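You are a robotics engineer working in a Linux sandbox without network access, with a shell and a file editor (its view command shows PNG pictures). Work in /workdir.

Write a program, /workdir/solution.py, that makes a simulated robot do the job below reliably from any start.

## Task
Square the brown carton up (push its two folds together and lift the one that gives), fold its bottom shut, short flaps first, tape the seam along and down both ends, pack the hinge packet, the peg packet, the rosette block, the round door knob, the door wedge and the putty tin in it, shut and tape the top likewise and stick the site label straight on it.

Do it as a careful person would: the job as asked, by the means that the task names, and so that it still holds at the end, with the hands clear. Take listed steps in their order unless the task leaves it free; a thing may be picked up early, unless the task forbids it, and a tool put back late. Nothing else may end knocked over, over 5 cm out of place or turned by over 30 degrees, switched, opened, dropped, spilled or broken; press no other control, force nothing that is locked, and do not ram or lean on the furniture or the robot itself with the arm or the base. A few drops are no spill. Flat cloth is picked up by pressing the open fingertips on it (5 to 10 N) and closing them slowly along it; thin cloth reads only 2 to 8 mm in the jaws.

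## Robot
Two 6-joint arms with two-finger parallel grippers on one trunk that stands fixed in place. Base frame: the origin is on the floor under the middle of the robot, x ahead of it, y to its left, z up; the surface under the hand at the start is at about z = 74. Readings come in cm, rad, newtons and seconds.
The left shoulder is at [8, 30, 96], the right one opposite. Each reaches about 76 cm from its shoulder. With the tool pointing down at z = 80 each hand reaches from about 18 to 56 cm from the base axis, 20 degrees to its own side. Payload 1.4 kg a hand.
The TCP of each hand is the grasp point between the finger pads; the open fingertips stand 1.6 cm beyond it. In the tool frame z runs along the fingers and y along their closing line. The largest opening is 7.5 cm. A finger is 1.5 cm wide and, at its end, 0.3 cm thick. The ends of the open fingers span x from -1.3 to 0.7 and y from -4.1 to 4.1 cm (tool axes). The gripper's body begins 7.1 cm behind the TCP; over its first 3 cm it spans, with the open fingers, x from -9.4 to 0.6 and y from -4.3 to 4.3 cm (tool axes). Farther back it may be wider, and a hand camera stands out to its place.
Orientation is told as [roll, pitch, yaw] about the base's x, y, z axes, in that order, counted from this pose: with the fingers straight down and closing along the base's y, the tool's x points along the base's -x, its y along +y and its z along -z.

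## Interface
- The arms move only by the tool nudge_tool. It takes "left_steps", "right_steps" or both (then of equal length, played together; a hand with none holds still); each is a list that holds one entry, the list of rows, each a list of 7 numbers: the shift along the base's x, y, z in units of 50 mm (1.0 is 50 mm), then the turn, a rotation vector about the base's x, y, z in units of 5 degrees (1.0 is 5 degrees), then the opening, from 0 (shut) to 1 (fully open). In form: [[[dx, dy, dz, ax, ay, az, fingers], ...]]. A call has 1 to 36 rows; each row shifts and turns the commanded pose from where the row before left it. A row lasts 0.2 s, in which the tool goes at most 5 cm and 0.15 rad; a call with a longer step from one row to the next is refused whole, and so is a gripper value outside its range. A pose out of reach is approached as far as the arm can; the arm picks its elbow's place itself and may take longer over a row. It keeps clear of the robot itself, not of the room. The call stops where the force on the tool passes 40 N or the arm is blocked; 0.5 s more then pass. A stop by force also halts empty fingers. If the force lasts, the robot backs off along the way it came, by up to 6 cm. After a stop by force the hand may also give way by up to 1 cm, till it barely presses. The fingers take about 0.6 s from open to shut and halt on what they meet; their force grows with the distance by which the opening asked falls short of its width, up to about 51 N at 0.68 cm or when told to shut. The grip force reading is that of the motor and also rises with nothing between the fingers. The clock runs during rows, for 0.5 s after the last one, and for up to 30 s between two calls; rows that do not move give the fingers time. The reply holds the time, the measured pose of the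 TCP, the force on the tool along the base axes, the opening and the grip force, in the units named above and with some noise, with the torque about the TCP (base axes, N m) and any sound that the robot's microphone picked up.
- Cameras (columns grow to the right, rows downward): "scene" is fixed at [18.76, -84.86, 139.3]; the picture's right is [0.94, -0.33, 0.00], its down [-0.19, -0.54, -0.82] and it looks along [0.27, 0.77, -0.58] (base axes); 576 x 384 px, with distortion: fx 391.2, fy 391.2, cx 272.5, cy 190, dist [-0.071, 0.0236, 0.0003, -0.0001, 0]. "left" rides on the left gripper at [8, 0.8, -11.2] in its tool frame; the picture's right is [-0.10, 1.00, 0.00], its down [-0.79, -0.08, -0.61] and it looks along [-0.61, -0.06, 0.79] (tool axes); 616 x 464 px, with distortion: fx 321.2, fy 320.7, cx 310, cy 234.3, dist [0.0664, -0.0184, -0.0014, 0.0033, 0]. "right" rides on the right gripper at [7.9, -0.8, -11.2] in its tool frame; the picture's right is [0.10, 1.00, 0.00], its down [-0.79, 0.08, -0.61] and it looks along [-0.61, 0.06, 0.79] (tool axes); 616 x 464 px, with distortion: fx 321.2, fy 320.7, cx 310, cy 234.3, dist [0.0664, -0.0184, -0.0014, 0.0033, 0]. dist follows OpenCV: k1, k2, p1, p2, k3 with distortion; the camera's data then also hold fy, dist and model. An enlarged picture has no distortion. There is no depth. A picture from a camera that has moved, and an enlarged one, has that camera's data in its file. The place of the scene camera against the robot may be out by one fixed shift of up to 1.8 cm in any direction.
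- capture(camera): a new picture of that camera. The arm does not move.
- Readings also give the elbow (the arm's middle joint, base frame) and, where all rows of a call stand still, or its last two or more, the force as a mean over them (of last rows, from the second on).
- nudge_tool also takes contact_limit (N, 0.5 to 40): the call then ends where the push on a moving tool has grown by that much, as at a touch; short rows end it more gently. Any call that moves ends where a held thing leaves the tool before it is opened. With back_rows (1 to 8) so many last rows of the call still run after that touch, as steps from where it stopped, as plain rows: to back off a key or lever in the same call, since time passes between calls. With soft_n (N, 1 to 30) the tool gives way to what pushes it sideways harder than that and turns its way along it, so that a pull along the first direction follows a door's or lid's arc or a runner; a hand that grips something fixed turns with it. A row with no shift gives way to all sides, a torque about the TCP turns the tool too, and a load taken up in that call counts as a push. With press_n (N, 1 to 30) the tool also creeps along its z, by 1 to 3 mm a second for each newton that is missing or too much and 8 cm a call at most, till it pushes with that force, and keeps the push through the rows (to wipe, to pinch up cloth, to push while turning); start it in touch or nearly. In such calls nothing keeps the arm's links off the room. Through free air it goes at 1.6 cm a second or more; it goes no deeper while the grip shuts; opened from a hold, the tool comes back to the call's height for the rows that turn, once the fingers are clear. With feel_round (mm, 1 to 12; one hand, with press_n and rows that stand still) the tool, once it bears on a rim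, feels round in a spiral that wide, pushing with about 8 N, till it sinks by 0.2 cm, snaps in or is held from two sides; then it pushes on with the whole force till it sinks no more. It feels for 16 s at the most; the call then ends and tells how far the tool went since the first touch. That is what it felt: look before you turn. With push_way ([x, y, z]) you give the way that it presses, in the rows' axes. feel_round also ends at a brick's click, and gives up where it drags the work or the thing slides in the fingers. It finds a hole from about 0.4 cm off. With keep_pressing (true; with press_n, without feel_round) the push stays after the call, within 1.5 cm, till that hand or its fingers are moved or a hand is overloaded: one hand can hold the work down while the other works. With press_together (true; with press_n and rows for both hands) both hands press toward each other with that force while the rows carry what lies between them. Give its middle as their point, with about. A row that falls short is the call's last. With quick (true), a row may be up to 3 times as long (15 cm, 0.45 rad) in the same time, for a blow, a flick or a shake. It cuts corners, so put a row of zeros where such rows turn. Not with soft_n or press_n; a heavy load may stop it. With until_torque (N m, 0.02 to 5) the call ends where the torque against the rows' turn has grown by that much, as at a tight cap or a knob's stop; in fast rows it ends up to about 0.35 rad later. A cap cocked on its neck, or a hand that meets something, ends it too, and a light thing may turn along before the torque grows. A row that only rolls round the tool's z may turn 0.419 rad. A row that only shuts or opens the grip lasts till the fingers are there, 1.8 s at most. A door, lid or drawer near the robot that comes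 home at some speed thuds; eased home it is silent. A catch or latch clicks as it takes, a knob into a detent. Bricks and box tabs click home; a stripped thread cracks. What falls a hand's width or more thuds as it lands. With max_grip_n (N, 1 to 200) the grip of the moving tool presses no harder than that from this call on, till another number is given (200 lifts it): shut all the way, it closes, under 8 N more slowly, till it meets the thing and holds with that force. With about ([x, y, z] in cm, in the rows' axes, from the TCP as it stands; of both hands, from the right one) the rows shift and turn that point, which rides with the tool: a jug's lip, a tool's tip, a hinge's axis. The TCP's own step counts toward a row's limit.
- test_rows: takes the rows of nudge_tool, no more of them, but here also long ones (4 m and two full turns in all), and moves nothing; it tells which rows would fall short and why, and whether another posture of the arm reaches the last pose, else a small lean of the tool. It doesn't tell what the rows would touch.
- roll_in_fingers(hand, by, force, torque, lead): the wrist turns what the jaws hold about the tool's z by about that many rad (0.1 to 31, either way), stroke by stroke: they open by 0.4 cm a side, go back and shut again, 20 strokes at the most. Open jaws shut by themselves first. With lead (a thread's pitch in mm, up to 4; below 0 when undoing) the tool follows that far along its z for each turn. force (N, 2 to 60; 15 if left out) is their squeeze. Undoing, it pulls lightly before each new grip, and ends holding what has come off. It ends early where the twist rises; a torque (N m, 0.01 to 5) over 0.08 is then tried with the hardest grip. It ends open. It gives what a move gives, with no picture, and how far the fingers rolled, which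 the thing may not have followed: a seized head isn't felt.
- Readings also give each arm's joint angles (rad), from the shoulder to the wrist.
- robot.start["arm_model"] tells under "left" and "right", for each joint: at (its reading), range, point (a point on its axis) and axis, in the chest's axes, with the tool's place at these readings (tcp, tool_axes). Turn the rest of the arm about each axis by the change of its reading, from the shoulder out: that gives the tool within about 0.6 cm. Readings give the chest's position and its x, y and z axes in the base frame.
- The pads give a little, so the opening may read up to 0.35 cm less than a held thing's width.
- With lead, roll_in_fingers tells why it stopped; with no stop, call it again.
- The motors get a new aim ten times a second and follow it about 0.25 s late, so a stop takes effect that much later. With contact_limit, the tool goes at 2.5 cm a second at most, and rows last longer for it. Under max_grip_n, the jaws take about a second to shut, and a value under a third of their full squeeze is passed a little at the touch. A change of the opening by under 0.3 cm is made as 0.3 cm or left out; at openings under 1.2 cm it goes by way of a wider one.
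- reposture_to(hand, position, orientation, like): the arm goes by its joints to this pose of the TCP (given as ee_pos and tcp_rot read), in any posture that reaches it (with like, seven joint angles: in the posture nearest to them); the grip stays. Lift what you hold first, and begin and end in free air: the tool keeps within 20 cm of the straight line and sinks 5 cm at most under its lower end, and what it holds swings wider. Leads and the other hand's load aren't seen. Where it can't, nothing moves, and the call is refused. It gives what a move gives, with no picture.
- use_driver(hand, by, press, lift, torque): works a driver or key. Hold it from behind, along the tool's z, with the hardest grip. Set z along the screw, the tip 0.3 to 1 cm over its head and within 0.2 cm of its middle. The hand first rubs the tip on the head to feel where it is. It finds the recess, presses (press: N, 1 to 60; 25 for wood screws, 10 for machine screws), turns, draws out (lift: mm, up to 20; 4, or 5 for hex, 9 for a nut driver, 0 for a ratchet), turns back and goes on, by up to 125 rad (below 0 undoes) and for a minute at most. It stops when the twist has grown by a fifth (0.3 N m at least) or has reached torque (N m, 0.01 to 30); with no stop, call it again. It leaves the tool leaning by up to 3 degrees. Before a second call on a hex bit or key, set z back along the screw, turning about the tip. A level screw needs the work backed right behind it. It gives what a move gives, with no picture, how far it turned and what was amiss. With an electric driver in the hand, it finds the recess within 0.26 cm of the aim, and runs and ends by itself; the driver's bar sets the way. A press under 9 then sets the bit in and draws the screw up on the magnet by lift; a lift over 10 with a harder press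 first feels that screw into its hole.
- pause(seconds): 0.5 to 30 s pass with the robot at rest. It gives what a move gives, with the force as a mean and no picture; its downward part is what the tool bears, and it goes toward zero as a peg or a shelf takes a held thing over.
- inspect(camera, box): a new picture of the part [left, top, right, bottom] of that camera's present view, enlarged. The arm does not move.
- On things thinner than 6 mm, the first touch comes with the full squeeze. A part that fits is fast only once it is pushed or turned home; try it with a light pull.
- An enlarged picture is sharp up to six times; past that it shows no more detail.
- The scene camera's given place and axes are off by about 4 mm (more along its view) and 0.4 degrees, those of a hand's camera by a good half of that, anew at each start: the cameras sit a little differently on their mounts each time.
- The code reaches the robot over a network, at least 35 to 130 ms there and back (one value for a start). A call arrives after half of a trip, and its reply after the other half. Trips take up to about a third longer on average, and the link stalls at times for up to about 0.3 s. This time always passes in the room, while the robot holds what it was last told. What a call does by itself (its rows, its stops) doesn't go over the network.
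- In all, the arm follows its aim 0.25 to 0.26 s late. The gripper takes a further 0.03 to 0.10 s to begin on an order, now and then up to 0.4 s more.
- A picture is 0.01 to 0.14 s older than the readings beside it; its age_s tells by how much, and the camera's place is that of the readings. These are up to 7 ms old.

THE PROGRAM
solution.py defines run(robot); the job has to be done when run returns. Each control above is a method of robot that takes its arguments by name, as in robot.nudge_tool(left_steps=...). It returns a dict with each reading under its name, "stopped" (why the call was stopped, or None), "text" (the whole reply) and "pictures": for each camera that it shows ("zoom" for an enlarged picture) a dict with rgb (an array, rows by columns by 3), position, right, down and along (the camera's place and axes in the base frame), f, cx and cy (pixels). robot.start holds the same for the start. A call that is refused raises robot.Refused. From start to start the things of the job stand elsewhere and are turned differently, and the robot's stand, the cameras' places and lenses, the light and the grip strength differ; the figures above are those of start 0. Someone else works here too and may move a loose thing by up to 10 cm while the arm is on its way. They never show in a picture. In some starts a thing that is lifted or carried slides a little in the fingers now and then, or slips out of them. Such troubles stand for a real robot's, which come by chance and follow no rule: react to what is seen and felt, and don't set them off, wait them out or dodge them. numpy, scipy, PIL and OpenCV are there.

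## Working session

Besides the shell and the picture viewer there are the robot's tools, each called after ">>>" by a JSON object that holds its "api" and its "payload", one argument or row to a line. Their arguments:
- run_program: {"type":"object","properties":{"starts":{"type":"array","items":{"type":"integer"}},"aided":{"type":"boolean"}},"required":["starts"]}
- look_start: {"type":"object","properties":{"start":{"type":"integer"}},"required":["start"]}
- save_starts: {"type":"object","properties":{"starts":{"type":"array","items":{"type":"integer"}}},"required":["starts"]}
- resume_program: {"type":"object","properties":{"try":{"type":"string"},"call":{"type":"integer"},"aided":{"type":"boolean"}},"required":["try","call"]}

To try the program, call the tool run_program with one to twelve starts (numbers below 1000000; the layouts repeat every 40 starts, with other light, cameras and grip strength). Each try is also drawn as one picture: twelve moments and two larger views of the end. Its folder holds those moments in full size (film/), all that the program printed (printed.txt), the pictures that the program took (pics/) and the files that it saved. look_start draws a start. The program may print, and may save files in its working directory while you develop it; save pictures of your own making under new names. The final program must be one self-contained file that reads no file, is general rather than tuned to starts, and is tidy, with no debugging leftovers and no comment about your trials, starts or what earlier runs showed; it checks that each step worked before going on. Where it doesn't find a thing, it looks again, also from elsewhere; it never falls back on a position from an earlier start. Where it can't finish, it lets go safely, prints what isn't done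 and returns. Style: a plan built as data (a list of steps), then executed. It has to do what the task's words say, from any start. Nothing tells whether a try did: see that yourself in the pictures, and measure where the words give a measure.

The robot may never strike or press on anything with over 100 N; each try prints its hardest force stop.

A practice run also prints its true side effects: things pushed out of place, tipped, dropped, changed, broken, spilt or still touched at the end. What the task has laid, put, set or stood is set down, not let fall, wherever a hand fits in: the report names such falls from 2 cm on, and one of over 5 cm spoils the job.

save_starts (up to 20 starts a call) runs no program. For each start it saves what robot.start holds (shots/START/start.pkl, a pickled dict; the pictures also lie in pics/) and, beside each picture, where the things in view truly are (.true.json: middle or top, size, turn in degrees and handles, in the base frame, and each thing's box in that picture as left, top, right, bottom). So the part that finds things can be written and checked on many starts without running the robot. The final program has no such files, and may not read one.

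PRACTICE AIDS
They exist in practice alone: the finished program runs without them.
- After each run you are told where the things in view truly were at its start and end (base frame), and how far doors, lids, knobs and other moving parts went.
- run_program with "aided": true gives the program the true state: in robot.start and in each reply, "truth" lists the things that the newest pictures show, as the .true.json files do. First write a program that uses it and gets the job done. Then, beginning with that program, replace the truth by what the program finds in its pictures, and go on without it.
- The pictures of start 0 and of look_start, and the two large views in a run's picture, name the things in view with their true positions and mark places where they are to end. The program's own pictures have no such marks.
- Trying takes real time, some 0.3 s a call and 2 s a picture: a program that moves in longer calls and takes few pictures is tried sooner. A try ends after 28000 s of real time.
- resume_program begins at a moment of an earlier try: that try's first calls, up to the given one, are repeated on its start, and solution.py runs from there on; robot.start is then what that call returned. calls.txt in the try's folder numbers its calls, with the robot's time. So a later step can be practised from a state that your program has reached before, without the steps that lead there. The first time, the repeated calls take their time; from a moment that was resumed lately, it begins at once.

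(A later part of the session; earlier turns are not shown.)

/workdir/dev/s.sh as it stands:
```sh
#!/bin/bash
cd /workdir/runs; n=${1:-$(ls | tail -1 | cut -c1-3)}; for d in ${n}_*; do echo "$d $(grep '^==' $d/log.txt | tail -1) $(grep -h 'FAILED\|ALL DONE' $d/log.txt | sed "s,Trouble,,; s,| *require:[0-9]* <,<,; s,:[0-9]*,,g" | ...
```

>>> {"api": "run_program", "payload": {
  "starts": [9,13,14,15,16,18,19,41,43,46],
  "aided": true
}}

```text
start 9: the program ran to its end; ended at 685 s after 323 calls; force stops 0; side effects: site carton front bottom is still touched; site tape gun is still touched; site tape gun does not stay where it was left; picture: runs/101_start9/film.png
truly, at the start (base frame, cm): brown carton middle [49.5, 22.0, 74.2], turned -88.0 degrees; hinge packet middle [40.8, 40.5, 75.4], turned -28.0 degrees; brown carton inside top [45.1, 21.8, 82.8], turned -88.0 degrees; peg packet middle [73.4, 47.2, 75.7], turned -77.0 degrees; rosette block middle [53.8, 51.0, 75.2], turned -68.0 degrees; round door knob middle [45.4, 58.0, 75.9], turned 170.0 degrees; door wedge middle [65.3, 38.6, 75.5], turned -10.0 degrees; putty tin middle [64.9, 55.9, 75.7], turned -59.0 degrees; site label middle [63.0, -31.9, 81.5], turned -97.0 degrees; brown carton back bottom flap middle [40.8, 4.7, 75.2], turned to 0.0 degrees (shut 90.0, open 0.0); brown carton right bottom flap middle [41.3, 1.2, 74.5], turned to -0.0 degrees (shut 90.0, open 0.0); brown carton left bottom flap middle [40.4, 25.2, 74.9], turned to 0.0 degrees (shut 90.0, open 0.0); brown carton back wall middle [50.2, 5.0, 75.2], turned to 178.0 degrees (shut 90.0, open 0.0); brown carton front bottom flap middle [40.2, 21.6, 74.2], turned to 0.0 degrees (shut 90.0, open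 0.0); brown carton left wall middle [49.4, 25.5, 74.9], turned to 2.0 degrees (shut 90.0, open 0.0); brown carton back top flap middle [59.6, 5.4, 75.2], turned to 0.0 degrees (shut 90.0, open 0.0)
truly, at the end (base frame, cm): brown carton middle [54.4, -5.3, 87.6], turned 91.0 degrees; hinge packet middle [40.8, 40.5, 75.4], turned -28.0 degrees; brown carton inside top [45.7, -5.5, 92.1], turned 91.0 degrees; peg packet middle [73.4, 47.2, 75.7], turned -77.0 degrees; rosette block middle [53.8, 51.0, 75.2], turned -68.0 degrees; round door knob middle [45.4, 58.0, 75.9], turned 170.0 degrees; door wedge middle [65.3, 38.6, 75.5], turned -10.0 degrees; putty tin middle [64.9, 55.9, 75.7], turned -59.0 degrees; site label middle [63.0, -31.9, 81.5], turned -97.0 degrees; brown carton right bottom flap middle [45.3, 2.7, 91.8], turned to 96.5 degrees (shut 90.0, open 0.0); brown carton right wall middle [45.4, 7.0, 87.6], turned to 87.9 degrees (shut 90.0, open 0.0); brown carton back bottom flap middle [41.3, -5.0, 92.7], turned to 90.4 degrees (shut 90.0, open 0.0); blue tape gun middle [49.4, -27.9, 106.2], turned 22.0 degrees; brown carton front bottom flap middle [50.0, -5.4, 92.7], turned to 90.4 degrees (shut 90.0, open 0.0); brown carton back wall middle [37.0, -5.1, 87.6], turned to 92.1 degrees (shut 90.0, open 0.0); brown carton right top flap middle [45.4, 7.0, 78.6], turned to -0.0 degrees (shut 90.0, open 0.0)
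truly, parts that move: brown carton back bottom flap turns from 90 (shut) to 0 (open) degrees: 0 at the start, -2.8 to 90.4 on the way, 90.4 at the end; brown carton right bottom flap turns from 90 (shut) to 0 (open) degrees: -0 at the start, -1.4 to 165.5 on the way, 96.5 at the end; brown carton left bottom flap turns from 90 (shut) to 0 (open) degrees: 0 at the start, 0 to 163.1 on the way, 94.8 at the end; brown carton back wall turns from 90 (shut) to 0 (open) degrees: 178 at the start, 45 to 178 on the way, 92.1 at the end; brown carton front bottom flap turns from 90 (shut) to 0 (open) degrees: 0 at the start, -0.2 to 90.4 on the way, 90.4 at the end; brown carton left wall turns from 90 (shut) to 0 (open) degrees: 2 at the start, 2 to 130.5 on the way, 87.9 at the end; brown carton back top flap turns from 90 (shut) to 0 (open) degrees: 0 at the start, -1.5 to 2.6 on the way, -0.8 at the end; brown carton left top flap turns from 90 (shut) to 0 (open) degrees: 0 at the start, 0 to 0 on the way, 0 at the end
Trying again to fold the bottom shut and tape its seam: a move was stopped.
Trying again to fold the bottom shut and tape its seam: a move was stopped.
Trying again to tape the bottom down its other end: a move was stopped.
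Trying again to tape the bottom down its other end: a move was stopped.

start 13: the program ran to its end; ended at 1231 s after 538 calls; force stops 1, the hardest at 40 N; side effects: none; picture: runs/101_start13/film.png
truly, at the start (base frame, cm): brown carton middle [44.3, 0.5, 74.2], turned -94.0 degrees; hinge packet middle [38.2, 23.7, 75.4], turned 88.0 degrees; brown carton inside top [39.9, 0.8, 82.8], turned -94.0 degrees; peg packet middle [32.0, 35.9, 75.7], turned -117.0 degrees; rosette block middle [61.7, 35.1, 75.2], turned -103.0 degrees; round door knob middle [48.3, 24.1, 75.9], turned 92.0 degrees; door wedge middle [44.4, 33.5, 75.5], turned -152.0 degrees; putty tin middle [59.0, 22.7, 75.7], turned -179.0 degrees; site label middle [44.7, -53.1, 81.5], turned -111.0 degrees; brown carton back bottom flap middle [33.9, -15.9, 75.2], turned to 0.0 degrees (shut 90.0, open 0.0); brown carton front bottom flap middle [35.0, 1.1, 74.2], turned to 0.0 degrees (shut 90.0, open 0.0); brown carton right bottom flap middle [34.1, -19.4, 74.5], turned to -0.0 degrees (shut 90.0, open 0.0); brown carton back wall middle [43.3, -16.5, 75.2], turned to 178.0 degrees (shut 90.0, open 0.0); brown carton left bottom flap middle [35.6, 4.6, 74.9], turned to 0.0 degrees (shut 90.0, open 0.0); brown carton right wall middle [43.0, -20.0, 74.5], turned to 2.0 degrees (shut 90.0, open 0.0); brown carton left wall middle [44.6, 4.0, 74.9], turned to 2.0 degrees (shut 90.0, open 0.0)
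truly, at the end (base frame, cm): site label middle [44.8, -53.1, 81.5], turned -111.0 degrees; blue tape gun middle [40.1, -44.3, 80.6], turned 89.0 degrees; label feeder middle [47.2, -54.0, 77.7], turned -111.0 degrees; brown carton left wall middle [39.3, -17.0, 79.2], turned to 89.1 degrees (shut 90.0, open 0.0); brown carton left top flap middle [39.5, -12.7, 84.1], turned to 88.1 degrees (shut 90.0, open 0.0); brown carton front top flap middle [34.8, -4.7, 86.9], turned to 53.4 degrees (shut 90.0, open 0.0); brown carton back top flap middle [45.2, -5.0, 86.9], turned to 53.4 degrees (shut 90.0, open 0.0); brown carton right top flap middle [40.5, 3.0, 83.7], turned to 93.3 degrees (shut 90.0, open 0.0)
truly, parts that move: brown carton back bottom flap turns from 90 (shut) to 0 (open) degrees: 0 at the start, -2.2 to 90.5 on the way, 90 at the end; brown carton front bottom flap turns from 90 (shut) to 0 (open) degrees: 0 at the start, -0.7 to 90.6 on the way, 90 at the end; brown carton right bottom flap turns from 90 (shut) to 0 (open) degrees: -0 at the start, -0.8 to 163.5 on the way, 89.7 at the end; brown carton back wall turns from 90 (shut) to 0 (open) degrees: 178 at the start, 45 to 178 on the way, 90.9 at the end; brown carton left bottom flap turns from 90 (shut) to 0 (open) degrees: 0 at the start, 0 to 163.2 on the way, 89.7 at the end; brown carton right wall turns from 90 (shut) to 0 (open) degrees: 2 at the start, 2 to 135 on the way, 89.1 at the end; brown carton left wall turns from 90 (shut) to 0 (open) degrees: 2 at the start, 2 to 135 on the way, 89.1 at the end; brown carton right top flap turns from 90 (shut) to 0 (open) degrees: -0 at the start, -0 to 153.1 on the way, 93.3 at the end
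Trying again to fold the top shut and tape its seam: the gun has slipped from the fingers.
Trying again to fold the top shut and tape its seam: the gun is not found.

start 14: the program ran to its end; ended at 1052 s after 484 calls; force stops 0; side effects: none; picture: runs/101_start14/film.png
truly, at the start (base frame, cm): brown carton middle [53.4, 9.0, 74.2], turned -83.0 degrees; hinge packet middle [31.2, 4.0, 75.4], turned 144.0 degrees; brown carton inside top [48.9, 8.4, 82.8], turned -83.0 degrees; peg packet middle [53.2, 50.0, 75.7], turned 44.0 degrees; rosette block middle [31.8, 38.0, 75.2], turned -95.0 degrees; round door knob middle [33.5, 28.1, 75.9], turned -126.0 degrees; door wedge middle [42.9, 31.1, 75.5], turned -76.0 degrees; putty tin middle [36.4, 46.3, 75.7], turned -65.0 degrees; site label middle [30.2, -48.5, 81.5], turned -84.0 degrees; brown carton back bottom flap middle [46.2, -9.0, 75.2], turned to 0.0 degrees (shut 90.0, open 0.0); brown carton front bottom flap middle [44.1, 7.8, 74.2], turned to 0.0 degrees (shut 90.0, open 0.0); brown carton right bottom flap middle [47.1, -12.5, 74.5], turned to -0.0 degrees (shut 90.0, open 0.0); brown carton left bottom flap middle [44.0, 11.4, 74.9], turned to 0.0 degrees (shut 90.0, open 0.0); brown carton back wall middle [55.5, -7.8, 75.2], turned to 178.0 degrees (shut 90.0, open 0.0); brown carton left wall middle [52.9, 12.5, 74.9], turned to 2.0 degrees (shut 90.0, open 0.0); blue tape gun middle [46.5, -27.5, 76.9], turned -4.0 degrees
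truly, at the end (base frame, cm): brown carton middle [36.1, -3.8, 79.2], turned 80.0 degrees; peg packet middle [48.3, -3.8, 76.3], turned -99.0 degrees; round door knob middle [47.9, -5.9, 79.8], turned 135.0 degrees; putty tin middle [41.3, -4.6, 79.0], turned -165.0 degrees; site label middle [30.2, -48.5, 81.5], turned -84.0 degrees; brown carton front top flap middle [37.0, -3.9, 88.5], turned to 12.1 degrees (shut 90.0, open 0.0); brown carton left top flap middle [43.3, -13.0, 84.2], turned to 86.7 degrees (shut 90.0, open 0.0); brown carton right top flap middle [46.0, 2.5, 84.2], turned to 86.8 degrees (shut 90.0, open 0.0); brown carton left wall middle [42.5, -17.3, 79.2], turned to 89.9 degrees (shut 90.0, open 0.0); brown carton right wall middle [46.8, 6.7, 79.2], turned to 89.9 degrees (shut 90.0, open 0.0); brown carton back top flap middle [50.3, -6.3, 87.4], turned to 43.5 degrees (shut 90.0, open 0.0); brown carton right bottom flap middle [46.0, 2.5, 74.5], turned to 89.7 degrees (shut 90.0, open 0.0); label feeder middle [32.8, -48.2, 77.7], turned -84.0 degrees; brown carton back wall middle [53.2, -6.8, 79.2], turned to 90.1 degrees (shut 90.0, open 0.0)
truly, parts that move: brown carton back bottom flap turns from 90 (shut) to 0 (open) degrees: 0 at the start, -1.5 to 90.5 on the way, 90 at the end; brown carton front bottom flap turns from 90 (shut) to 0 (open) degrees: 0 at the start, -0.3 to 90.5 on the way, 90 at the end; brown carton right bottom flap turns from 90 (shut) to 0 (open) degrees: -0 at the start, -1.5 to 163.7 on the way, 89.7 at the end; brown carton left bottom flap turns from 90 (shut) to 0 (open) degrees: 0 at the start, 0 to 163.5 on the way, 89.7 at the end; brown carton back wall turns from 90 (shut) to 0 (open) degrees: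 178 at the start, 45 to 178 on the way, 90.1 at the end; brown carton left wall turns from 90 (shut) to 0 (open) degrees: 2 at the start, 2 to 130.9 on the way, 89.9 at the end; brown carton right wall turns from 90 (shut) to 0 (open) degrees: 2 at the start, 2 to 135 on the way, 89.9 at the end; brown carton left top flap turns from 90 (shut) to 0 (open) degrees: 0 at the start, 0 to 140.7 on the way, 86.7 at the end
Trying again to fold the top shut and tape its seam: the tape does not stick.
Trying again to fold the top shut and tape its seam: the left hand cannot reach [42. 12. 91.].

start 15: the program did not end by itself; ended at 193 s after 100 calls; force stops 0; side effects: none; picture: runs/101_start15/film.png
truly, at the start (base frame, cm): brown carton middle [40.6, 14.6, 74.2], turned -69.0 degrees; hinge packet middle [32.9, 39.8, 75.4], turned 148.0 degrees; brown carton inside top [36.4, 12.9, 82.8], turned -69.0 degrees; peg packet middle [43.1, 53.9, 75.7], turned -153.0 degrees; rosette block middle [45.3, 43.4, 75.2], turned 112.0 degrees; round door knob middle [55.0, 43.0, 75.9], turned -123.0 degrees; door wedge middle [52.0, 33.8, 75.5], turned -19.0 degrees; putty tin middle [56.2, 55.2, 75.7], turned -83.0 degrees; site label middle [47.7, -38.8, 81.5], turned -84.0 degrees; brown carton front bottom flap middle [31.9, 11.1, 74.2], turned to 0.0 degrees (shut 90.0, open 0.0); brown carton left bottom flap middle [30.9, 14.6, 74.9], turned to 0.0 degrees (shut 90.0, open 0.0); brown carton back bottom flap middle [38.0, -4.7, 75.2], turned to 0.0 degrees (shut 90.0, open 0.0); brown carton left wall middle [39.3, 17.8, 74.9], turned to 2.0 degrees (shut 90.0, open 0.0); brown carton back wall middle [46.8, -1.3, 75.2], turned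 to 178.0 degrees (shut 90.0, open 0.0); brown carton left top flap middle [47.7, 21.1, 74.9], turned to 0.0 degrees (shut 90.0, open 0.0); brown carton front top flap middle [49.3, 18.0, 74.2], turned to 0.0 degrees (shut 90.0, open 0.0)
truly, at the end (base frame, cm): brown carton middle [31.0, 1.6, 87.6], turned -93.0 degrees; hinge packet middle [32.9, 39.8, 75.4], turned 148.0 degrees; peg packet middle [43.1, 53.9, 75.7], turned -153.0 degrees; rosette block middle [45.3, 43.4, 75.2], turned 112.0 degrees; round door knob middle [55.0, 43.0, 75.9], turned -123.0 degrees; door wedge middle [52.0, 33.8, 75.5], turned -19.0 degrees; putty tin middle [56.2, 55.2, 75.7], turned -83.0 degrees; site label middle [47.7, -38.8, 81.5], turned -84.0 degrees; brown carton right bottom flap middle [38.6, -13.5, 96.6], turned to -0.0 degrees (shut 90.0, open 0.0); brown carton left bottom flap middle [39.8, 10.8, 96.6], turned to -0.0 degrees (shut 90.0, open 0.0); brown carton front bottom flap middle [31.1, 1.6, 97.0], turned to 0.2 degrees (shut 90.0, open 0.0); brown carton right wall middle [38.6, -13.5, 87.6], turned to 72.0 degrees (shut 90.0, open 0.0); brown carton left wall middle [39.8, 10.8, 87.6], turned to 72.0 degrees (shut 90.0, open 0.0); brown carton back bottom flap middle [47.2, -4.3, 97.0], turned to 1.3 degrees (shut 90.0, open 0.0); brown carton right top flap middle [38.6, -13.5, 78.7], turned to -0.0 degrees (shut 90.0, open 0.0); brown carton left top flap middle [39.8, 10.8, 78.7], turned to 0.0 degrees (shut 90.0, open 0.0)
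truly, parts that move: brown carton front bottom flap turns from 90 (shut) to 0 (open) degrees: 0 at the start, -0.1 to 0.3 on the way, 0.2 at the end; brown carton left bottom flap turns from 90 (shut) to 0 (open) degrees: 0 at the start, 0 to 0.2 on the way, -0 at the end; brown carton back bottom flap turns from 90 (shut) to 0 (open) degrees: 0 at the start, -2.2 to 2 on the way, 1.3 at the end; brown carton left wall turns from 90 (shut) to 0 (open) degrees: 2 at the start, 2 to 75.3 on the way, 72 at the end; brown carton back wall turns from 90 (shut) to 0 (open) degrees: 178 at the start, 45 to 178 on the way, 108.1 at the end; brown carton left top flap turns from 90 (shut) to 0 (open) degrees: 0 at the start, 0 to 0 on the way, 0 at the end; brown carton front top flap turns from 90 (shut) to 0 (open) degrees: 0 at the start, 0 to 0 on the way, 0 at the end; brown carton back top flap turns from 90 (shut) to 0 (open) degrees: 0 at the start, 0 to 0 on the way, 0 at the end

start 16: the program ran to its end; ended at 1316 s after 606 calls; force stops 0; side effects: none; picture: runs/101_start16/film.png
truly, at the start (base frame, cm): brown carton middle [42.0, 12.6, 74.2], turned -69.0 degrees; hinge packet middle [36.8, 31.2, 75.4], turned -5.0 degrees; brown carton inside top [37.8, 11.0, 82.8], turned -69.0 degrees; peg packet middle [55.0, 46.1, 75.7], turned -97.0 degrees; rosette block middle [43.0, 53.3, 75.2], turned -36.0 degrees; round door knob middle [56.9, 37.3, 75.9], turned 79.0 degrees; door wedge middle [43.3, 39.8, 75.5], turned -9.0 degrees; putty tin middle [68.4, 38.2, 75.7], turned -40.0 degrees; site label middle [46.0, -42.1, 81.5], turned -103.0 degrees; brown carton front bottom flap middle [33.2, 9.2, 74.2], turned to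 0.0 degrees (shut 90.0, open 0.0); brown carton left bottom flap middle [32.3, 12.6, 74.9], turned to 0.0 degrees (shut 90.0, open 0.0); brown carton back bottom flap middle [39.4, -6.6, 75.2], turned to 0.0 degrees (shut 90.0, open 0.0); brown carton left wall middle [40.7, 15.9, 74.9], turned to 2.0 degrees (shut 90.0, open 0.0); brown carton back wall middle [48.1, -3.2, 75.2], turned to 178.0 degrees (shut 90.0, open 0.0); brown carton left top flap middle [49.1, 19.1, 74.9], turned to 0.0 degrees (shut 90.0, open 0.0); brown carton front top flap middle [50.7, 16.0, 74.2], turned to 0.0 degrees (shut 90.0, open 0.0)
truly, at the end (base frame, cm): brown carton middle [50.5, -3.0, 79.2], turned -93.0 degrees; site label middle [37.6, -2.5, 84.5], turned -2.0 degrees; label feeder middle [48.5, -42.7, 77.7], turned -103.0 degrees; brown carton right wall middle [41.1, -14.8, 79.2], turned to 89.5 degrees (shut 90.0, open 0.0); brown carton right top flap middle [41.3, -10.5, 83.7], turned to 93.1 degrees (shut 90.0, open 0.0); blue tape gun middle [50.9, -25.5, 76.9], turned -4.0 degrees; brown carton right bottom flap middle [41.3, -10.5, 74.5], turned to 89.7 degrees (shut 90.0, open 0.0); brown carton back top flap middle [37.4, -2.4, 84.3], turned to 90.2 degrees (shut 90.0, open 0.0); brown carton back wall middle [33.1, -2.2, 79.2], turned to 90.5 degrees (shut 90.0, open 0.0)
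truly, parts that move: brown carton front bottom flap turns from 90 (shut) to 0 (open) degrees: 0 at the start, -0.3 to 90.6 on the way, 90 at the end; brown carton left bottom flap turns from 90 (shut) to 0 (open) degrees: 0 at the start, 0 to 163.2 on the way, 89.7 at the end; brown carton back bottom flap turns from 90 (shut) to 0 (open) degrees: 0 at the start, -2.2 to 90.6 on the way, 90 at the end; brown carton left wall turns from 90 (shut) to 0 (open) degrees: 2 at the start, 2 to 131.6 on the way, 89.5 at the end; brown carton back wall turns from 90 (shut) to 0 (open) degrees: 178 at the start, 45 to 178 on the way, 90.5 at the end; brown carton left top flap turns from 90 (shut) to 0 (open) degrees: 0 at the start, 0 to 140.7 on the way, 90 at the end; brown carton front top flap turns from 90 (shut) to 0 (open) degrees: 0 at the start, -0.9 to 90.3 on the way, 90.1 at the end; brown carton back top flap turns from 90 (shut) to 0 (open) degrees: 0 at the start, -1.1 to 90.3 on the way, 90.2 at the end

start 18: the program ran to its end; ended at 1625 s after 768 calls; force stops 0; side effects: none; picture: runs/101_start18/film.png
truly, at the start (base frame, cm): brown carton middle [42.5, 18.2, 74.2], turned -87.0 degrees; hinge packet middle [47.7, 47.6, 75.4], turned -173.0 degrees; brown carton inside top [38.1, 17.9, 82.8], turned -87.0 degrees; peg packet middle [39.7, 37.0, 75.7], turned -154.0 degrees; rosette block middle [45.7, 59.5, 75.2], turned 140.0 degrees; round door knob middle [64.2, 55.5, 75.9], turned -17.0 degrees; door wedge middle [33.4, 52.2, 75.5], turned -61.0 degrees; putty tin middle [62.1, 31.9, 75.7], turned -133.0 degrees; site label middle [50.0, -38.0, 81.5], turned -69.0 degrees; brown carton back bottom flap middle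 [34.2, 0.7, 75.2], turned to 0.0 degrees (shut 90.0, open 0.0); brown carton front bottom flap middle [33.2, 17.6, 74.2], turned to 0.0 degrees (shut 90.0, open 0.0); brown carton left bottom flap middle [33.3, 21.2, 74.9], turned to 0.0 degrees (shut 90.0, open 0.0); brown carton back wall middle [43.5, 1.2, 75.2], turned to 178.0 degrees (shut 90.0, open 0.0); brown carton left wall middle [42.3, 21.7, 74.9], turned to 2.0 degrees (shut 90.0, open 0.0); brown carton back top flap middle [52.9, 1.8, 75.2], turned to 0.0 degrees (shut 90.0, open 0.0); brown carton front top flap middle [51.9, 18.7, 74.2], turned to 0.0 degrees (shut 90.0, open 0.0)
truly, at the end (base frame, cm): site label middle [38.2, 6.6, 84.5], turned -9.0 degrees; brown carton left wall middle [44.7, 18.1, 79.2], turned to 88.6 degrees (shut 90.0, open 0.0); brown carton left top flap middle [44.0, 13.9, 83.9], turned to 89.8 degrees (shut 90.0, open 0.0); label feeder middle [52.5, -37.1, 77.7], turned -69.0 degrees; brown carton back top flap middle [38.3, 6.7, 84.3], turned to 90.1 degrees (shut 90.0, open 0.0); brown carton back wall middle [34.0, 7.4, 79.2], turned to 91.4 degrees (shut 90.0, open 0.0); brown carton front top flap middle [47.0, 5.6, 84.3], turned to 90.0 degrees (shut 90.0, open 0.0); blue tape gun middle [46.6, -17.3, 76.9], turned 12.0 degrees; brown carton right wall middle [40.6, -5.9, 79.2], turned to 88.6 degrees (shut 90.0, open 0.0)
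truly, parts that move: brown carton back bottom flap turns from 90 (shut) to 0 (open) degrees: 0 at the start, -1.4 to 90.5 on the way, 90 at the end; brown carton front bottom flap turns from 90 (shut) to 0 (open) degrees: 0 at the start, -0.1 to 90.4 on the way, 90 at the end; brown carton left bottom flap turns from 90 (shut) to 0 (open) degrees: 0 at the start, -1.8 to 162.1 on the way, 89.7 at the end; brown carton back wall turns from 90 (shut) to 0 (open) degrees: 178 at the start, 45 to 178 on the way, 91.4 at the end; brown carton left wall turns from 90 (shut) to 0 (open) degrees: 2 at the start, 2 to 133.3 on the way, 88.6 at the end; brown carton back top flap turns from 90 (shut) to 0 (open) degrees: 0 at the start, -1.1 to 90.4 on the way, 90.1 at the end; brown carton front top flap turns from 90 (shut) to 0 (open) degrees: 0 at the start, -0.8 to 90.3 on the way, 90 at the end; brown carton left top flap turns from 90 (shut) to 0 (open) degrees: 0 at the start, 0 to 140.7 on the way, 89.8 at the end
Trying again to pack thing 2 of 6: the rosette block is not in the fingers.
Trying again to stick the label on: the label is not in the fingers.

start 19: the program ran to its end; ended at 1318 s after 603 calls; force stops 0; side effects: none; picture: runs/101_start19/film.png
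truly, at the start (base frame, cm): brown carton middle [41.4, 22.9, 74.2], turned -74.0 degrees; hinge packet middle [36.8, 40.8, 75.4], turned -164.0 degrees; brown carton inside top [37.1, 21.7, 82.8], turned -74.0 degrees; peg packet middle [38.4, 51.5, 75.7], turned 54.0 degrees; rosette block middle [51.0, 45.3, 75.2], turned -136.0 degrees; round door knob middle [60.5, 46.0, 75.9], turned 173.0 degrees; door wedge middle [72.9, 43.6, 75.5], turned 34.0 degrees; putty tin middle [48.1, 59.6, 75.7], turned 142.0 degrees; brown carton back bottom flap middle [36.9, 4.0, 75.2], turned to 0.0 degrees (shut 90.0, open 0.0); brown carton left wall middle [40.4, 26.3, 74.9], turned to 2.0 degrees (shut 90.0, open 0.0); brown carton left bottom flap middle [31.8, 23.9, 74.9], turned to 0.0 degrees (shut 90.0, open 0.0); brown carton back wall middle [45.9, 6.5, 75.2], turned to 178.0 degrees (shut 90.0, open 0.0); brown carton left top flap middle [49.1, 28.7, 74.9], turned to 0.0 degrees (shut 90.0, open 0.0); brown carton front bottom flap middle [32.3, 20.4, 74.2], turned to 0.0 degrees (shut 90.0, open 0.0); brown carton front top flap middle [50.4, 25.4, 74.2], turned to 0.0 degrees (shut 90.0, open 0.0); blue tape gun middle [44.1, -18.5, 76.9], turned 7.0 degrees
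truly, at the end (base frame, cm): brown carton middle [50.9, 4.7, 79.2], turned -91.0 degrees; site label middle [38.0, 4.7, 84.5], turned 1.0 degrees; label feeder middle [40.6, -38.0, 77.7], turned -76.0 degrees; brown carton left wall middle [42.4, 16.8, 79.2], turned to 88.7 degrees (shut 90.0, open 0.0); brown carton left top flap middle [42.4, 12.5, 83.9], turned to 89.9 degrees (shut 90.0, open 0.0); blue tape gun middle [45.2, -18.2, 76.9], turned 10.0 degrees; brown carton back top flap middle [37.8, 4.5, 84.3], turned to 90.2 degrees (shut 90.0, open 0.0); brown carton right wall middle [42.0, -7.5, 79.2], turned to 88.7 degrees (shut 90.0, open 0.0); brown carton back wall middle [33.5, 4.6, 79.2], turned to 91.3 degrees (shut 90.0, open 0.0); brown carton right top flap middle [42.0, -3.2, 83.7], turned to 93.4 degrees (shut 90.0, open 0.0); brown carton front top flap middle [46.5, 4.8, 84.3], turned to 90.1 degrees (shut 90.0, open 0.0)
truly, parts that move: brown carton back bottom flap turns from 90 (shut) to 0 (open) degrees: 0 at the start, -1.5 to 90.5 on the way, 90 at the end; brown carton left wall turns from 90 (shut) to 0 (open) degrees: 2 at the start, 2 to 130.4 on the way, 88.7 at the end; brown carton left bottom flap turns from 90 (shut) to 0 (open) degrees: 0 at the start, 0 to 163.1 on the way, 89.7 at the end; brown carton back wall turns from 90 (shut) to 0 (open) degrees: 178 at the start, 45 to 178 on the way, 91.3 at the end; brown carton left top flap turns from 90 (shut) to 0 (open) degrees: 0 at the start, 0 to 140.7 on the way, 89.9 at the end; brown carton front bottom flap turns from 90 (shut) to 0 (open) degrees: 0 at the start, -0.5 to 90.4 on the way, 90 at the end; brown carton front top flap turns from 90 (shut) to 0 (open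) degrees: 0 at the start, -0.7 to 90.4 on the way, 90.1 at the end; brown carton back top flap turns from 90 (shut) to 0 (open) degrees: 0 at the start, -0.9 to 90.4 on the way, 90.2 at the end

start 41: the program ran to its end; ended at 1200 s after 564 calls; force stops 0; side effects: none; picture: runs/101_start41/film.png
truly, at the start (base frame, cm): brown carton middle [51.4, 7.5, 74.2], turned -82.0 degrees; hinge packet middle [55.8, 35.1, 75.4], turned 174.0 degrees; brown carton inside top [47.0, 6.9, 82.8], turned -82.0 degrees; peg packet middle [41.8, 29.2, 75.7], turned 12.0 degrees; rosette block middle [58.8, 25.9, 75.2], turned -161.0 degrees; round door knob middle [71.4, 27.9, 75.9], turned -109.0 degrees; door wedge middle [66.3, 39.3, 75.5], turned -24.0 degrees; putty tin middle [47.2, 49.9, 75.7], turned 116.0 degrees; site label middle [51.7, -48.6, 81.5], turned -111.0 degrees; brown carton back bottom flap middle [44.5, -10.6, 75.2], turned to 0.0 degrees (shut 90.0, open 0.0); brown carton front bottom flap middle [42.1, 6.2, 74.2], turned to 0.0 degrees (shut 90.0, open 0.0); brown carton left bottom flap middle [42.0, 9.8, 74.9], turned to 0.0 degrees (shut 90.0, open 0.0); brown carton right bottom flap middle [45.4, -14.0, 74.5], turned to -0.0 degrees (shut 90.0, open 0.0); brown carton back wall middle [53.8, -9.3, 75.2], turned to 178.0 degrees (shut 90.0, open 0.0); brown carton left wall middle [50.9, 11.0, 74.9], turned to 2.0 degrees (shut 90.0, open 0.0); brown carton back top flap middle [63.1, -8.0, 75.2], turned to 0.0 degrees (shut 90.0, open 0.0)
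truly, at the end (base frame, cm): brown carton middle [54.0, -6.5, 79.2], turned -96.0 degrees; site label middle [40.7, -5.1, 84.5], turned -5.0 degrees; brown carton right wall middle [44.0, -17.9, 79.2], turned to 88.7 degrees (shut 90.0, open 0.0); brown carton right top flap middle [44.4, -13.6, 83.7], turned to 93.3 degrees (shut 90.0, open 0.0); label feeder middle [54.3, -49.6, 77.7], turned -111.0 degrees; blue tape gun middle [54.4, -29.9, 76.9], turned 3.0 degrees; brown carton back top flap middle [41.0, -5.5, 84.3], turned to 90.1 degrees (shut 90.0, open 0.0); brown carton back wall middle [36.7, -5.0, 79.2], turned to 91.3 degrees (shut 90.0, open 0.0); brown carton left wall middle [46.6, 6.4, 79.2], turned to 88.7 degrees (shut 90.0, open 0.0)
truly, parts that move: brown carton back bottom flap turns from 90 (shut) to 0 (open) degrees: 0 at the start, -2.2 to 90.4 on the way, 90 at the end; brown carton front bottom flap turns from 90 (shut) to 0 (open) degrees: 0 at the start, -0.7 to 90.4 on the way, 90 at the end; brown carton left bottom flap turns from 90 (shut) to 0 (open) degrees: 0 at the start, -0.2 to 162.9 on the way, 89.7 at the end; brown carton right bottom flap turns from 90 (shut) to 0 (open) degrees: -0 at the start, -0 to 165.4 on the way, 89.7 at the end; brown carton back wall turns from 90 (shut) to 0 (open) degrees: 178 at the start, 45 to 178 on the way, 91.3 at the end; brown carton left wall turns from 90 (shut) to 0 (open) degrees: 2 at the start, 2 to 131.5 on the way, 88.7 at the end; brown carton back top flap turns from 90 (shut) to 0 (open) degrees: 0 at the start, -1.1 to 90.4 on the way, 90.1 at the end; brown carton left top flap turns from 90 (shut) to 0 (open) degrees: 0 at the start, 0 to 140.7 on the way, 89.8 at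 the end

start 43: the program did not end by itself; ended at 491 s after 222 calls; force stops 0; side effects: none; picture: runs/101_start43/film.png
truly, at the start (base frame, cm): brown carton middle [43.7, 10.9, 74.2], turned -99.0 degrees; hinge packet middle [35.0, 32.9, 75.4], turned -49.0 degrees; brown carton inside top [39.3, 11.5, 82.8], turned -99.0 degrees; peg packet middle [36.1, 46.1, 75.7], turned -89.0 degrees; rosette block middle [62.4, 5.4, 75.2], turned 104.0 degrees; round door knob middle [47.7, 39.6, 75.9], turned -5.0 degrees; door wedge middle [51.0, 47.3, 75.5], turned -172.0 degrees; putty tin middle [62.9, 42.1, 75.7], turned -56.0 degrees; site label middle [32.2, -43.7, 81.5], turned -105.0 degrees; label feeder middle [34.7, -44.4, 77.7], turned -105.0 degrees; brown carton right bottom flap middle [31.7, -8.0, 74.5], turned to -0.0 degrees (shut 90.0, open 0.0); brown carton right wall middle [40.6, -9.4, 74.5], turned to 2.0 degrees (shut 90.0, open 0.0); blue tape gun middle [58.0, -25.0, 76.9], turned 2.0 degrees; brown carton back bottom flap middle [31.9, -4.5, 75.2], turned to 0.0 degrees (shut 90.0, open 0.0); brown carton right top flap middle [49.5, -10.8, 74.5], turned to -0.0 degrees (shut 90.0, open 0.0); brown carton back wall middle [41.2, -5.9, 75.2], turned to 178.0 degrees (shut 90.0, open 0.0)
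truly, at the end (base frame, cm): brown carton middle [49.9, -5.7, 87.6], turned 91.0 degrees; hinge packet middle [35.0, 32.9, 75.4], turned -49.0 degrees; brown carton inside top [41.2, -5.9, 92.1], turned 91.0 degrees; peg packet middle [36.1, 46.1, 75.7], turned -89.0 degrees; rosette block middle [63.1, 5.2, 75.2], turned 98.0 degrees; round door knob middle [47.7, 39.6, 75.9], turned -5.0 degrees; door wedge middle [51.0, 47.3, 75.5], turned -172.0 degrees; putty tin middle [62.9, 42.1, 75.7], turned -56.0 degrees; site label middle [32.2, -43.7, 81.5], turned -105.0 degrees; brown carton right bottom flap middle [40.9, 2.3, 91.8], turned to 96.4 degrees (shut 90.0, open 0.0); brown carton left bottom flap middle [41.6, -13.5, 91.9], turned to 95.6 degrees (shut 90.0, open 0.0); brown carton right wall middle [40.9, 6.6, 87.6], turned to 88.0 degrees (shut 90.0, open 0.0); brown carton left wall middle [41.5, -17.8, 87.6], turned to 88.0 degrees (shut 90.0, open 0.0); brown carton back bottom flap middle [36.8, -5.4, 92.7], turned to 90.4 degrees (shut 90.0, open 0.0); brown carton back wall middle [32.5, -5.5, 87.6], turned to 92.0 degrees (shut 90.0, open 0.0); brown carton front bottom flap middle [45.6, -5.8, 92.7], turned to 90.4 degrees (shut 90.0, open 0.0)
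truly, parts that move: brown carton right bottom flap turns from 90 (shut) to 0 (open) degrees: -0 at the start, -0.6 to 164.7 on the way, 96.4 at the end; brown carton right wall turns from 90 (shut) to 0 (open) degrees: 2 at the start, 2 to 135 on the way, 88 at the end; brown carton back bottom flap turns from 90 (shut) to 0 (open) degrees: 0 at the start, -1.3 to 90.5 on the way, 90.4 at the end; brown carton right top flap turns from 90 (shut) to 0 (open) degrees: -0 at the start, -0 to -0 on the way, -0 at the end; brown carton back wall turns from 90 (shut) to 0 (open) degrees: 178 at the start, 45 to 178 on the way, 92 at the end; brown carton left bottom flap turns from 90 (shut) to 0 (open) degrees: 0 at the start, 0 to 163 on the way, 95.6 at the end; brown carton front bottom flap turns from 90 (shut) to 0 (open) degrees: 0 at the start, -0.1 to 90.4 on the way, 90.4 at the end; brown carton left wall turns from 90 (shut) to 0 (open) degrees: 2 at the start, 2 to 131.8 on the way, 88 at the end

start 46: the program ran to its end; ended at 1296 s after 590 calls; force stops 0; side effects: none; picture: runs/101_start46/film.png
truly, at the start (base frame, cm): brown carton middle [43.7, 15.5, 74.2], turned -84.0 degrees; hinge packet middle [46.9, 36.0, 75.4], turned 80.0 degrees; brown carton inside top [39.2, 15.0, 82.8], turned -84.0 degrees; peg packet middle [65.0, 51.0, 75.7], turned -22.0 degrees; rosette block middle [65.4, 14.9, 75.2], turned -148.0 degrees; round door knob middle [45.0, 47.9, 75.9], turned 37.0 degrees; door wedge middle [57.0, 31.1, 75.5], turned -16.0 degrees; putty tin middle [58.5, 41.1, 75.7], turned -135.0 degrees; site label middle [48.9, -44.7, 81.5], turned -66.0 degrees; brown carton back bottom flap middle [36.2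, -2.4, 75.2], turned to 0.0 degrees (shut 90.0, open 0.0); brown carton front bottom flap middle [34.3, 14.5, 74.2], turned to 0.0 degrees (shut 90.0, open 0.0); brown carton left bottom flap middle [34.4, 18.0, 74.9], turned to 0.0 degrees (shut 90.0, open 0.0); brown carton back wall middle [45.5, -1.4, 75.2], turned to 178.0 degrees (shut 90.0, open 0.0); brown carton left wall middle [43.3, 19.0, 74.9], turned to 2.0 degrees (shut 90.0, open 0.0); brown carton back top flap middle [54.9, -0.4, 75.2], turned to 0.0 degrees (shut 90.0, open 0.0); brown carton front top flap middle [53.0, 16.5, 74.2], turned to 0.0 degrees (shut 90.0, open 0.0)
truly, at the end (base frame, cm): brown carton middle [50.0, -6.4, 79.2], turned -94.0 degrees; site label middle [37.0, -5.6, 84.5], turned -4.0 degrees; label feeder middle [51.3, -43.7, 77.7], turned -66.0 degrees; brown carton right wall middle [40.5, -18.2, 79.2], turned to 88.7 degrees (shut 90.0, open 0.0); brown carton right top flap middle [40.7, -13.9, 83.7], turned to 93.1 degrees (shut 90.0, open 0.0); brown carton back top flap middle [37.0, -5.9, 84.3], turned to 90.2 degrees (shut 90.0, open 0.0); brown carton back wall middle [32.7, -5.6, 79.2], turned to 91.3 degrees (shut 90.0, open 0.0); brown carton left wall middle [42.2, 6.2, 79.2], turned to 88.7 degrees (shut 90.0, open 0.0); blue tape gun middle [54.9, -24.9, 76.9], turned 10.0 degrees; brown carton front top flap middle [45.7, -6.1, 84.3], turned to 90.0 degrees (shut 90.0, open 0.0)
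truly, parts that move: brown carton back bottom flap turns from 90 (shut) to 0 (open) degrees: 0 at the start, -1.3 to 90.5 on the way, 90 at the end; brown carton front bottom flap turns from 90 (shut) to 0 (open) degrees: 0 at the start, -1.1 to 90.4 on the way, 90 at the end; brown carton left bottom flap turns from 90 (shut) to 0 (open) degrees: 0 at the start, -0.4 to 162.2 on the way, 89.7 at the end; brown carton back wall turns from 90 (shut) to 0 (open) degrees: 178 at the start, 45 to 178 on the way, 91.3 at the end; brown carton left wall turns from 90 (shut) to 0 (open) degrees: 2 at the start, 2 to 131.9 on the way, 88.7 at the end; brown carton back top flap turns from 90 (shut) to 0 (open) degrees: 0 at the start, -1 to 90.4 on the way, 90.2 at the end; brown carton front top flap turns from 90 (shut) to 0 (open) degrees: 0 at the start, 0 to 90.3 on the way, 90 at the end; brown carton left top flap turns from 90 (shut) to 0 (open) degrees: 0 at the start, 0 to 140.7 on the way, 89.9 at the end
```

```bash
cd /workdir; dev/s.sh
```

```text
101_start13 == 38 fetch_gun t=962.1 call=419 cpu=1 FAILED in 39 lay_tape t=968 call=420 ('the gun has slipped from the fingers')  | lose < send < send < move < travel < lay_tape
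FAILED in -1 recover t=1087 call=479 ('the gun is not found')  < recover
FAILED in -1 recover t=1215 call=537 ('the gun is not found')  < recover
101_start14 == -1 recover t=1049.0 call=481 cpu=1 FAILED in 39 lay_tape t=1002 call=460 ('the tape does not stick')  | lay_tape
FAILED in 35 fold_long_flaps t=1034 call=473 ('the left hand cannot reach [42. 12. 91.]')  < solve < solve < move < travel < fold_long_flaps
FAILED in 35 fold_long_flaps t=1049 call=481 ('the left hand cannot reach [42. 12. 91.]')  < solve < solve < move < travel < fold_long_flaps
101_start15 == 5 square_up t=163.4 call=84 cpu=4 
101_start16 == 57 let_go t=1316.1 call=606 cpu=0 ALL DONE
101_start18 == 57 let_go t=1624.9 call=768 cpu=0 FAILED in 29 pack_one t=764 call=348 ('the rosette block is not in the fingers')  < require_hold < take < put_in < pack_one
FAILED in 54 take_label t=1486 call=690 ('the label is not in the fingers')  | take_label
ALL DONE
101_start19 == 57 let_go t=1317.9 call=603 cpu=0 ALL DONE
101_start41 == 57 let_go t=1199.8 call=564 cpu=0 ALL DONE
101_start43 == 24 lay_gun_by t=479.0 call=218 cpu=0 
101_start46 == 57 let_go t=1296.3 call=590 cpu=0 ALL DONE
101_start9 == 21 fetch_gun t=675.1 call=319 cpu=1 FAILED in 13 lay_tape t=291 call=142 ('a move was stopped')  | send < send < move < travel < lay_tape
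FAILED in 13 lay_tape t=380 call=185 ('a move was stopped')  | send < send < move < travel < lay_tape
FAILED in 22 lay_tape t=605 call=286 ('a move was stopped')  | send < send < move < travel < lay_tape
FAILED in -1 recover t=613 call=291 ('a move was stopped')  | send < send < move < go < withdraw < let_go < recover
FAILED in 22 lay_tape t=685 call=322 ('a move was stopped')  | send < send < move < travel < lay_tape
```

```bash
cd /workdir/runs; for s in 15 43; do ls 101_start$s | tr '\n' ' '; echo; tail -5 101_start$s/printed.txt; tail -3 101_start$s/log.txt | cut -c1-200; tail -2 101_start$s/calls.txt | cut -c1-200; done; free -m; dmesg 2>/dev/null | tail -3; cat /sys/fs/cgroup/memory.max /sys/fs/cgroup/memory.peak /sys/fs/cgroup/memory.events 2>/dev/null; df -h /workdir | tail -1
```

```text
calls.txt film film.png lag.txt log.txt pics printed.txt solution.py 
   <hang> t=180 xy=[38.4  0. ] yaw=0 skew=-15 up=[ 0  0  0 -2] lo=[0 0 0 0] DZ=6.2 TILT=86 op 0.27 7.49
   <down> t=182 xy=[38.3 -0.3] yaw=-1 skew=18 up=[ 1  1 -2 -2] lo=[0 0 2 0] DZ=4.9 TILT=90 op 0.27 7.49
   !! t=184 left hand out of reach, approached as far as the arm can: row 1 (row 1: the arm can't take that pose from this posture; short by 0.0 cm and 0.07 rad) || 
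99 192.7 s capture
100 192.9 s capture
calls.txt film film.png lag.txt log.txt pics printed.txt solution.py 
   <over> t=474  centre err [0.7 0.3 0. ] rot [ 0. -1.  0.]
   <laid>  off [1.4 0.  0. ] yaw 3.57 tilt 0
== 24 lay_gun_by t=479.0 call=218 cpu=0
221 490.2 s capture
222 490.5 s capture
               total        used        free      shared  buff/cache   available
Mem:            3984         365        3457          13         394        3619
Swap:              0           0           0
/dev/vda        252G  5.0G   77G   7% /
```

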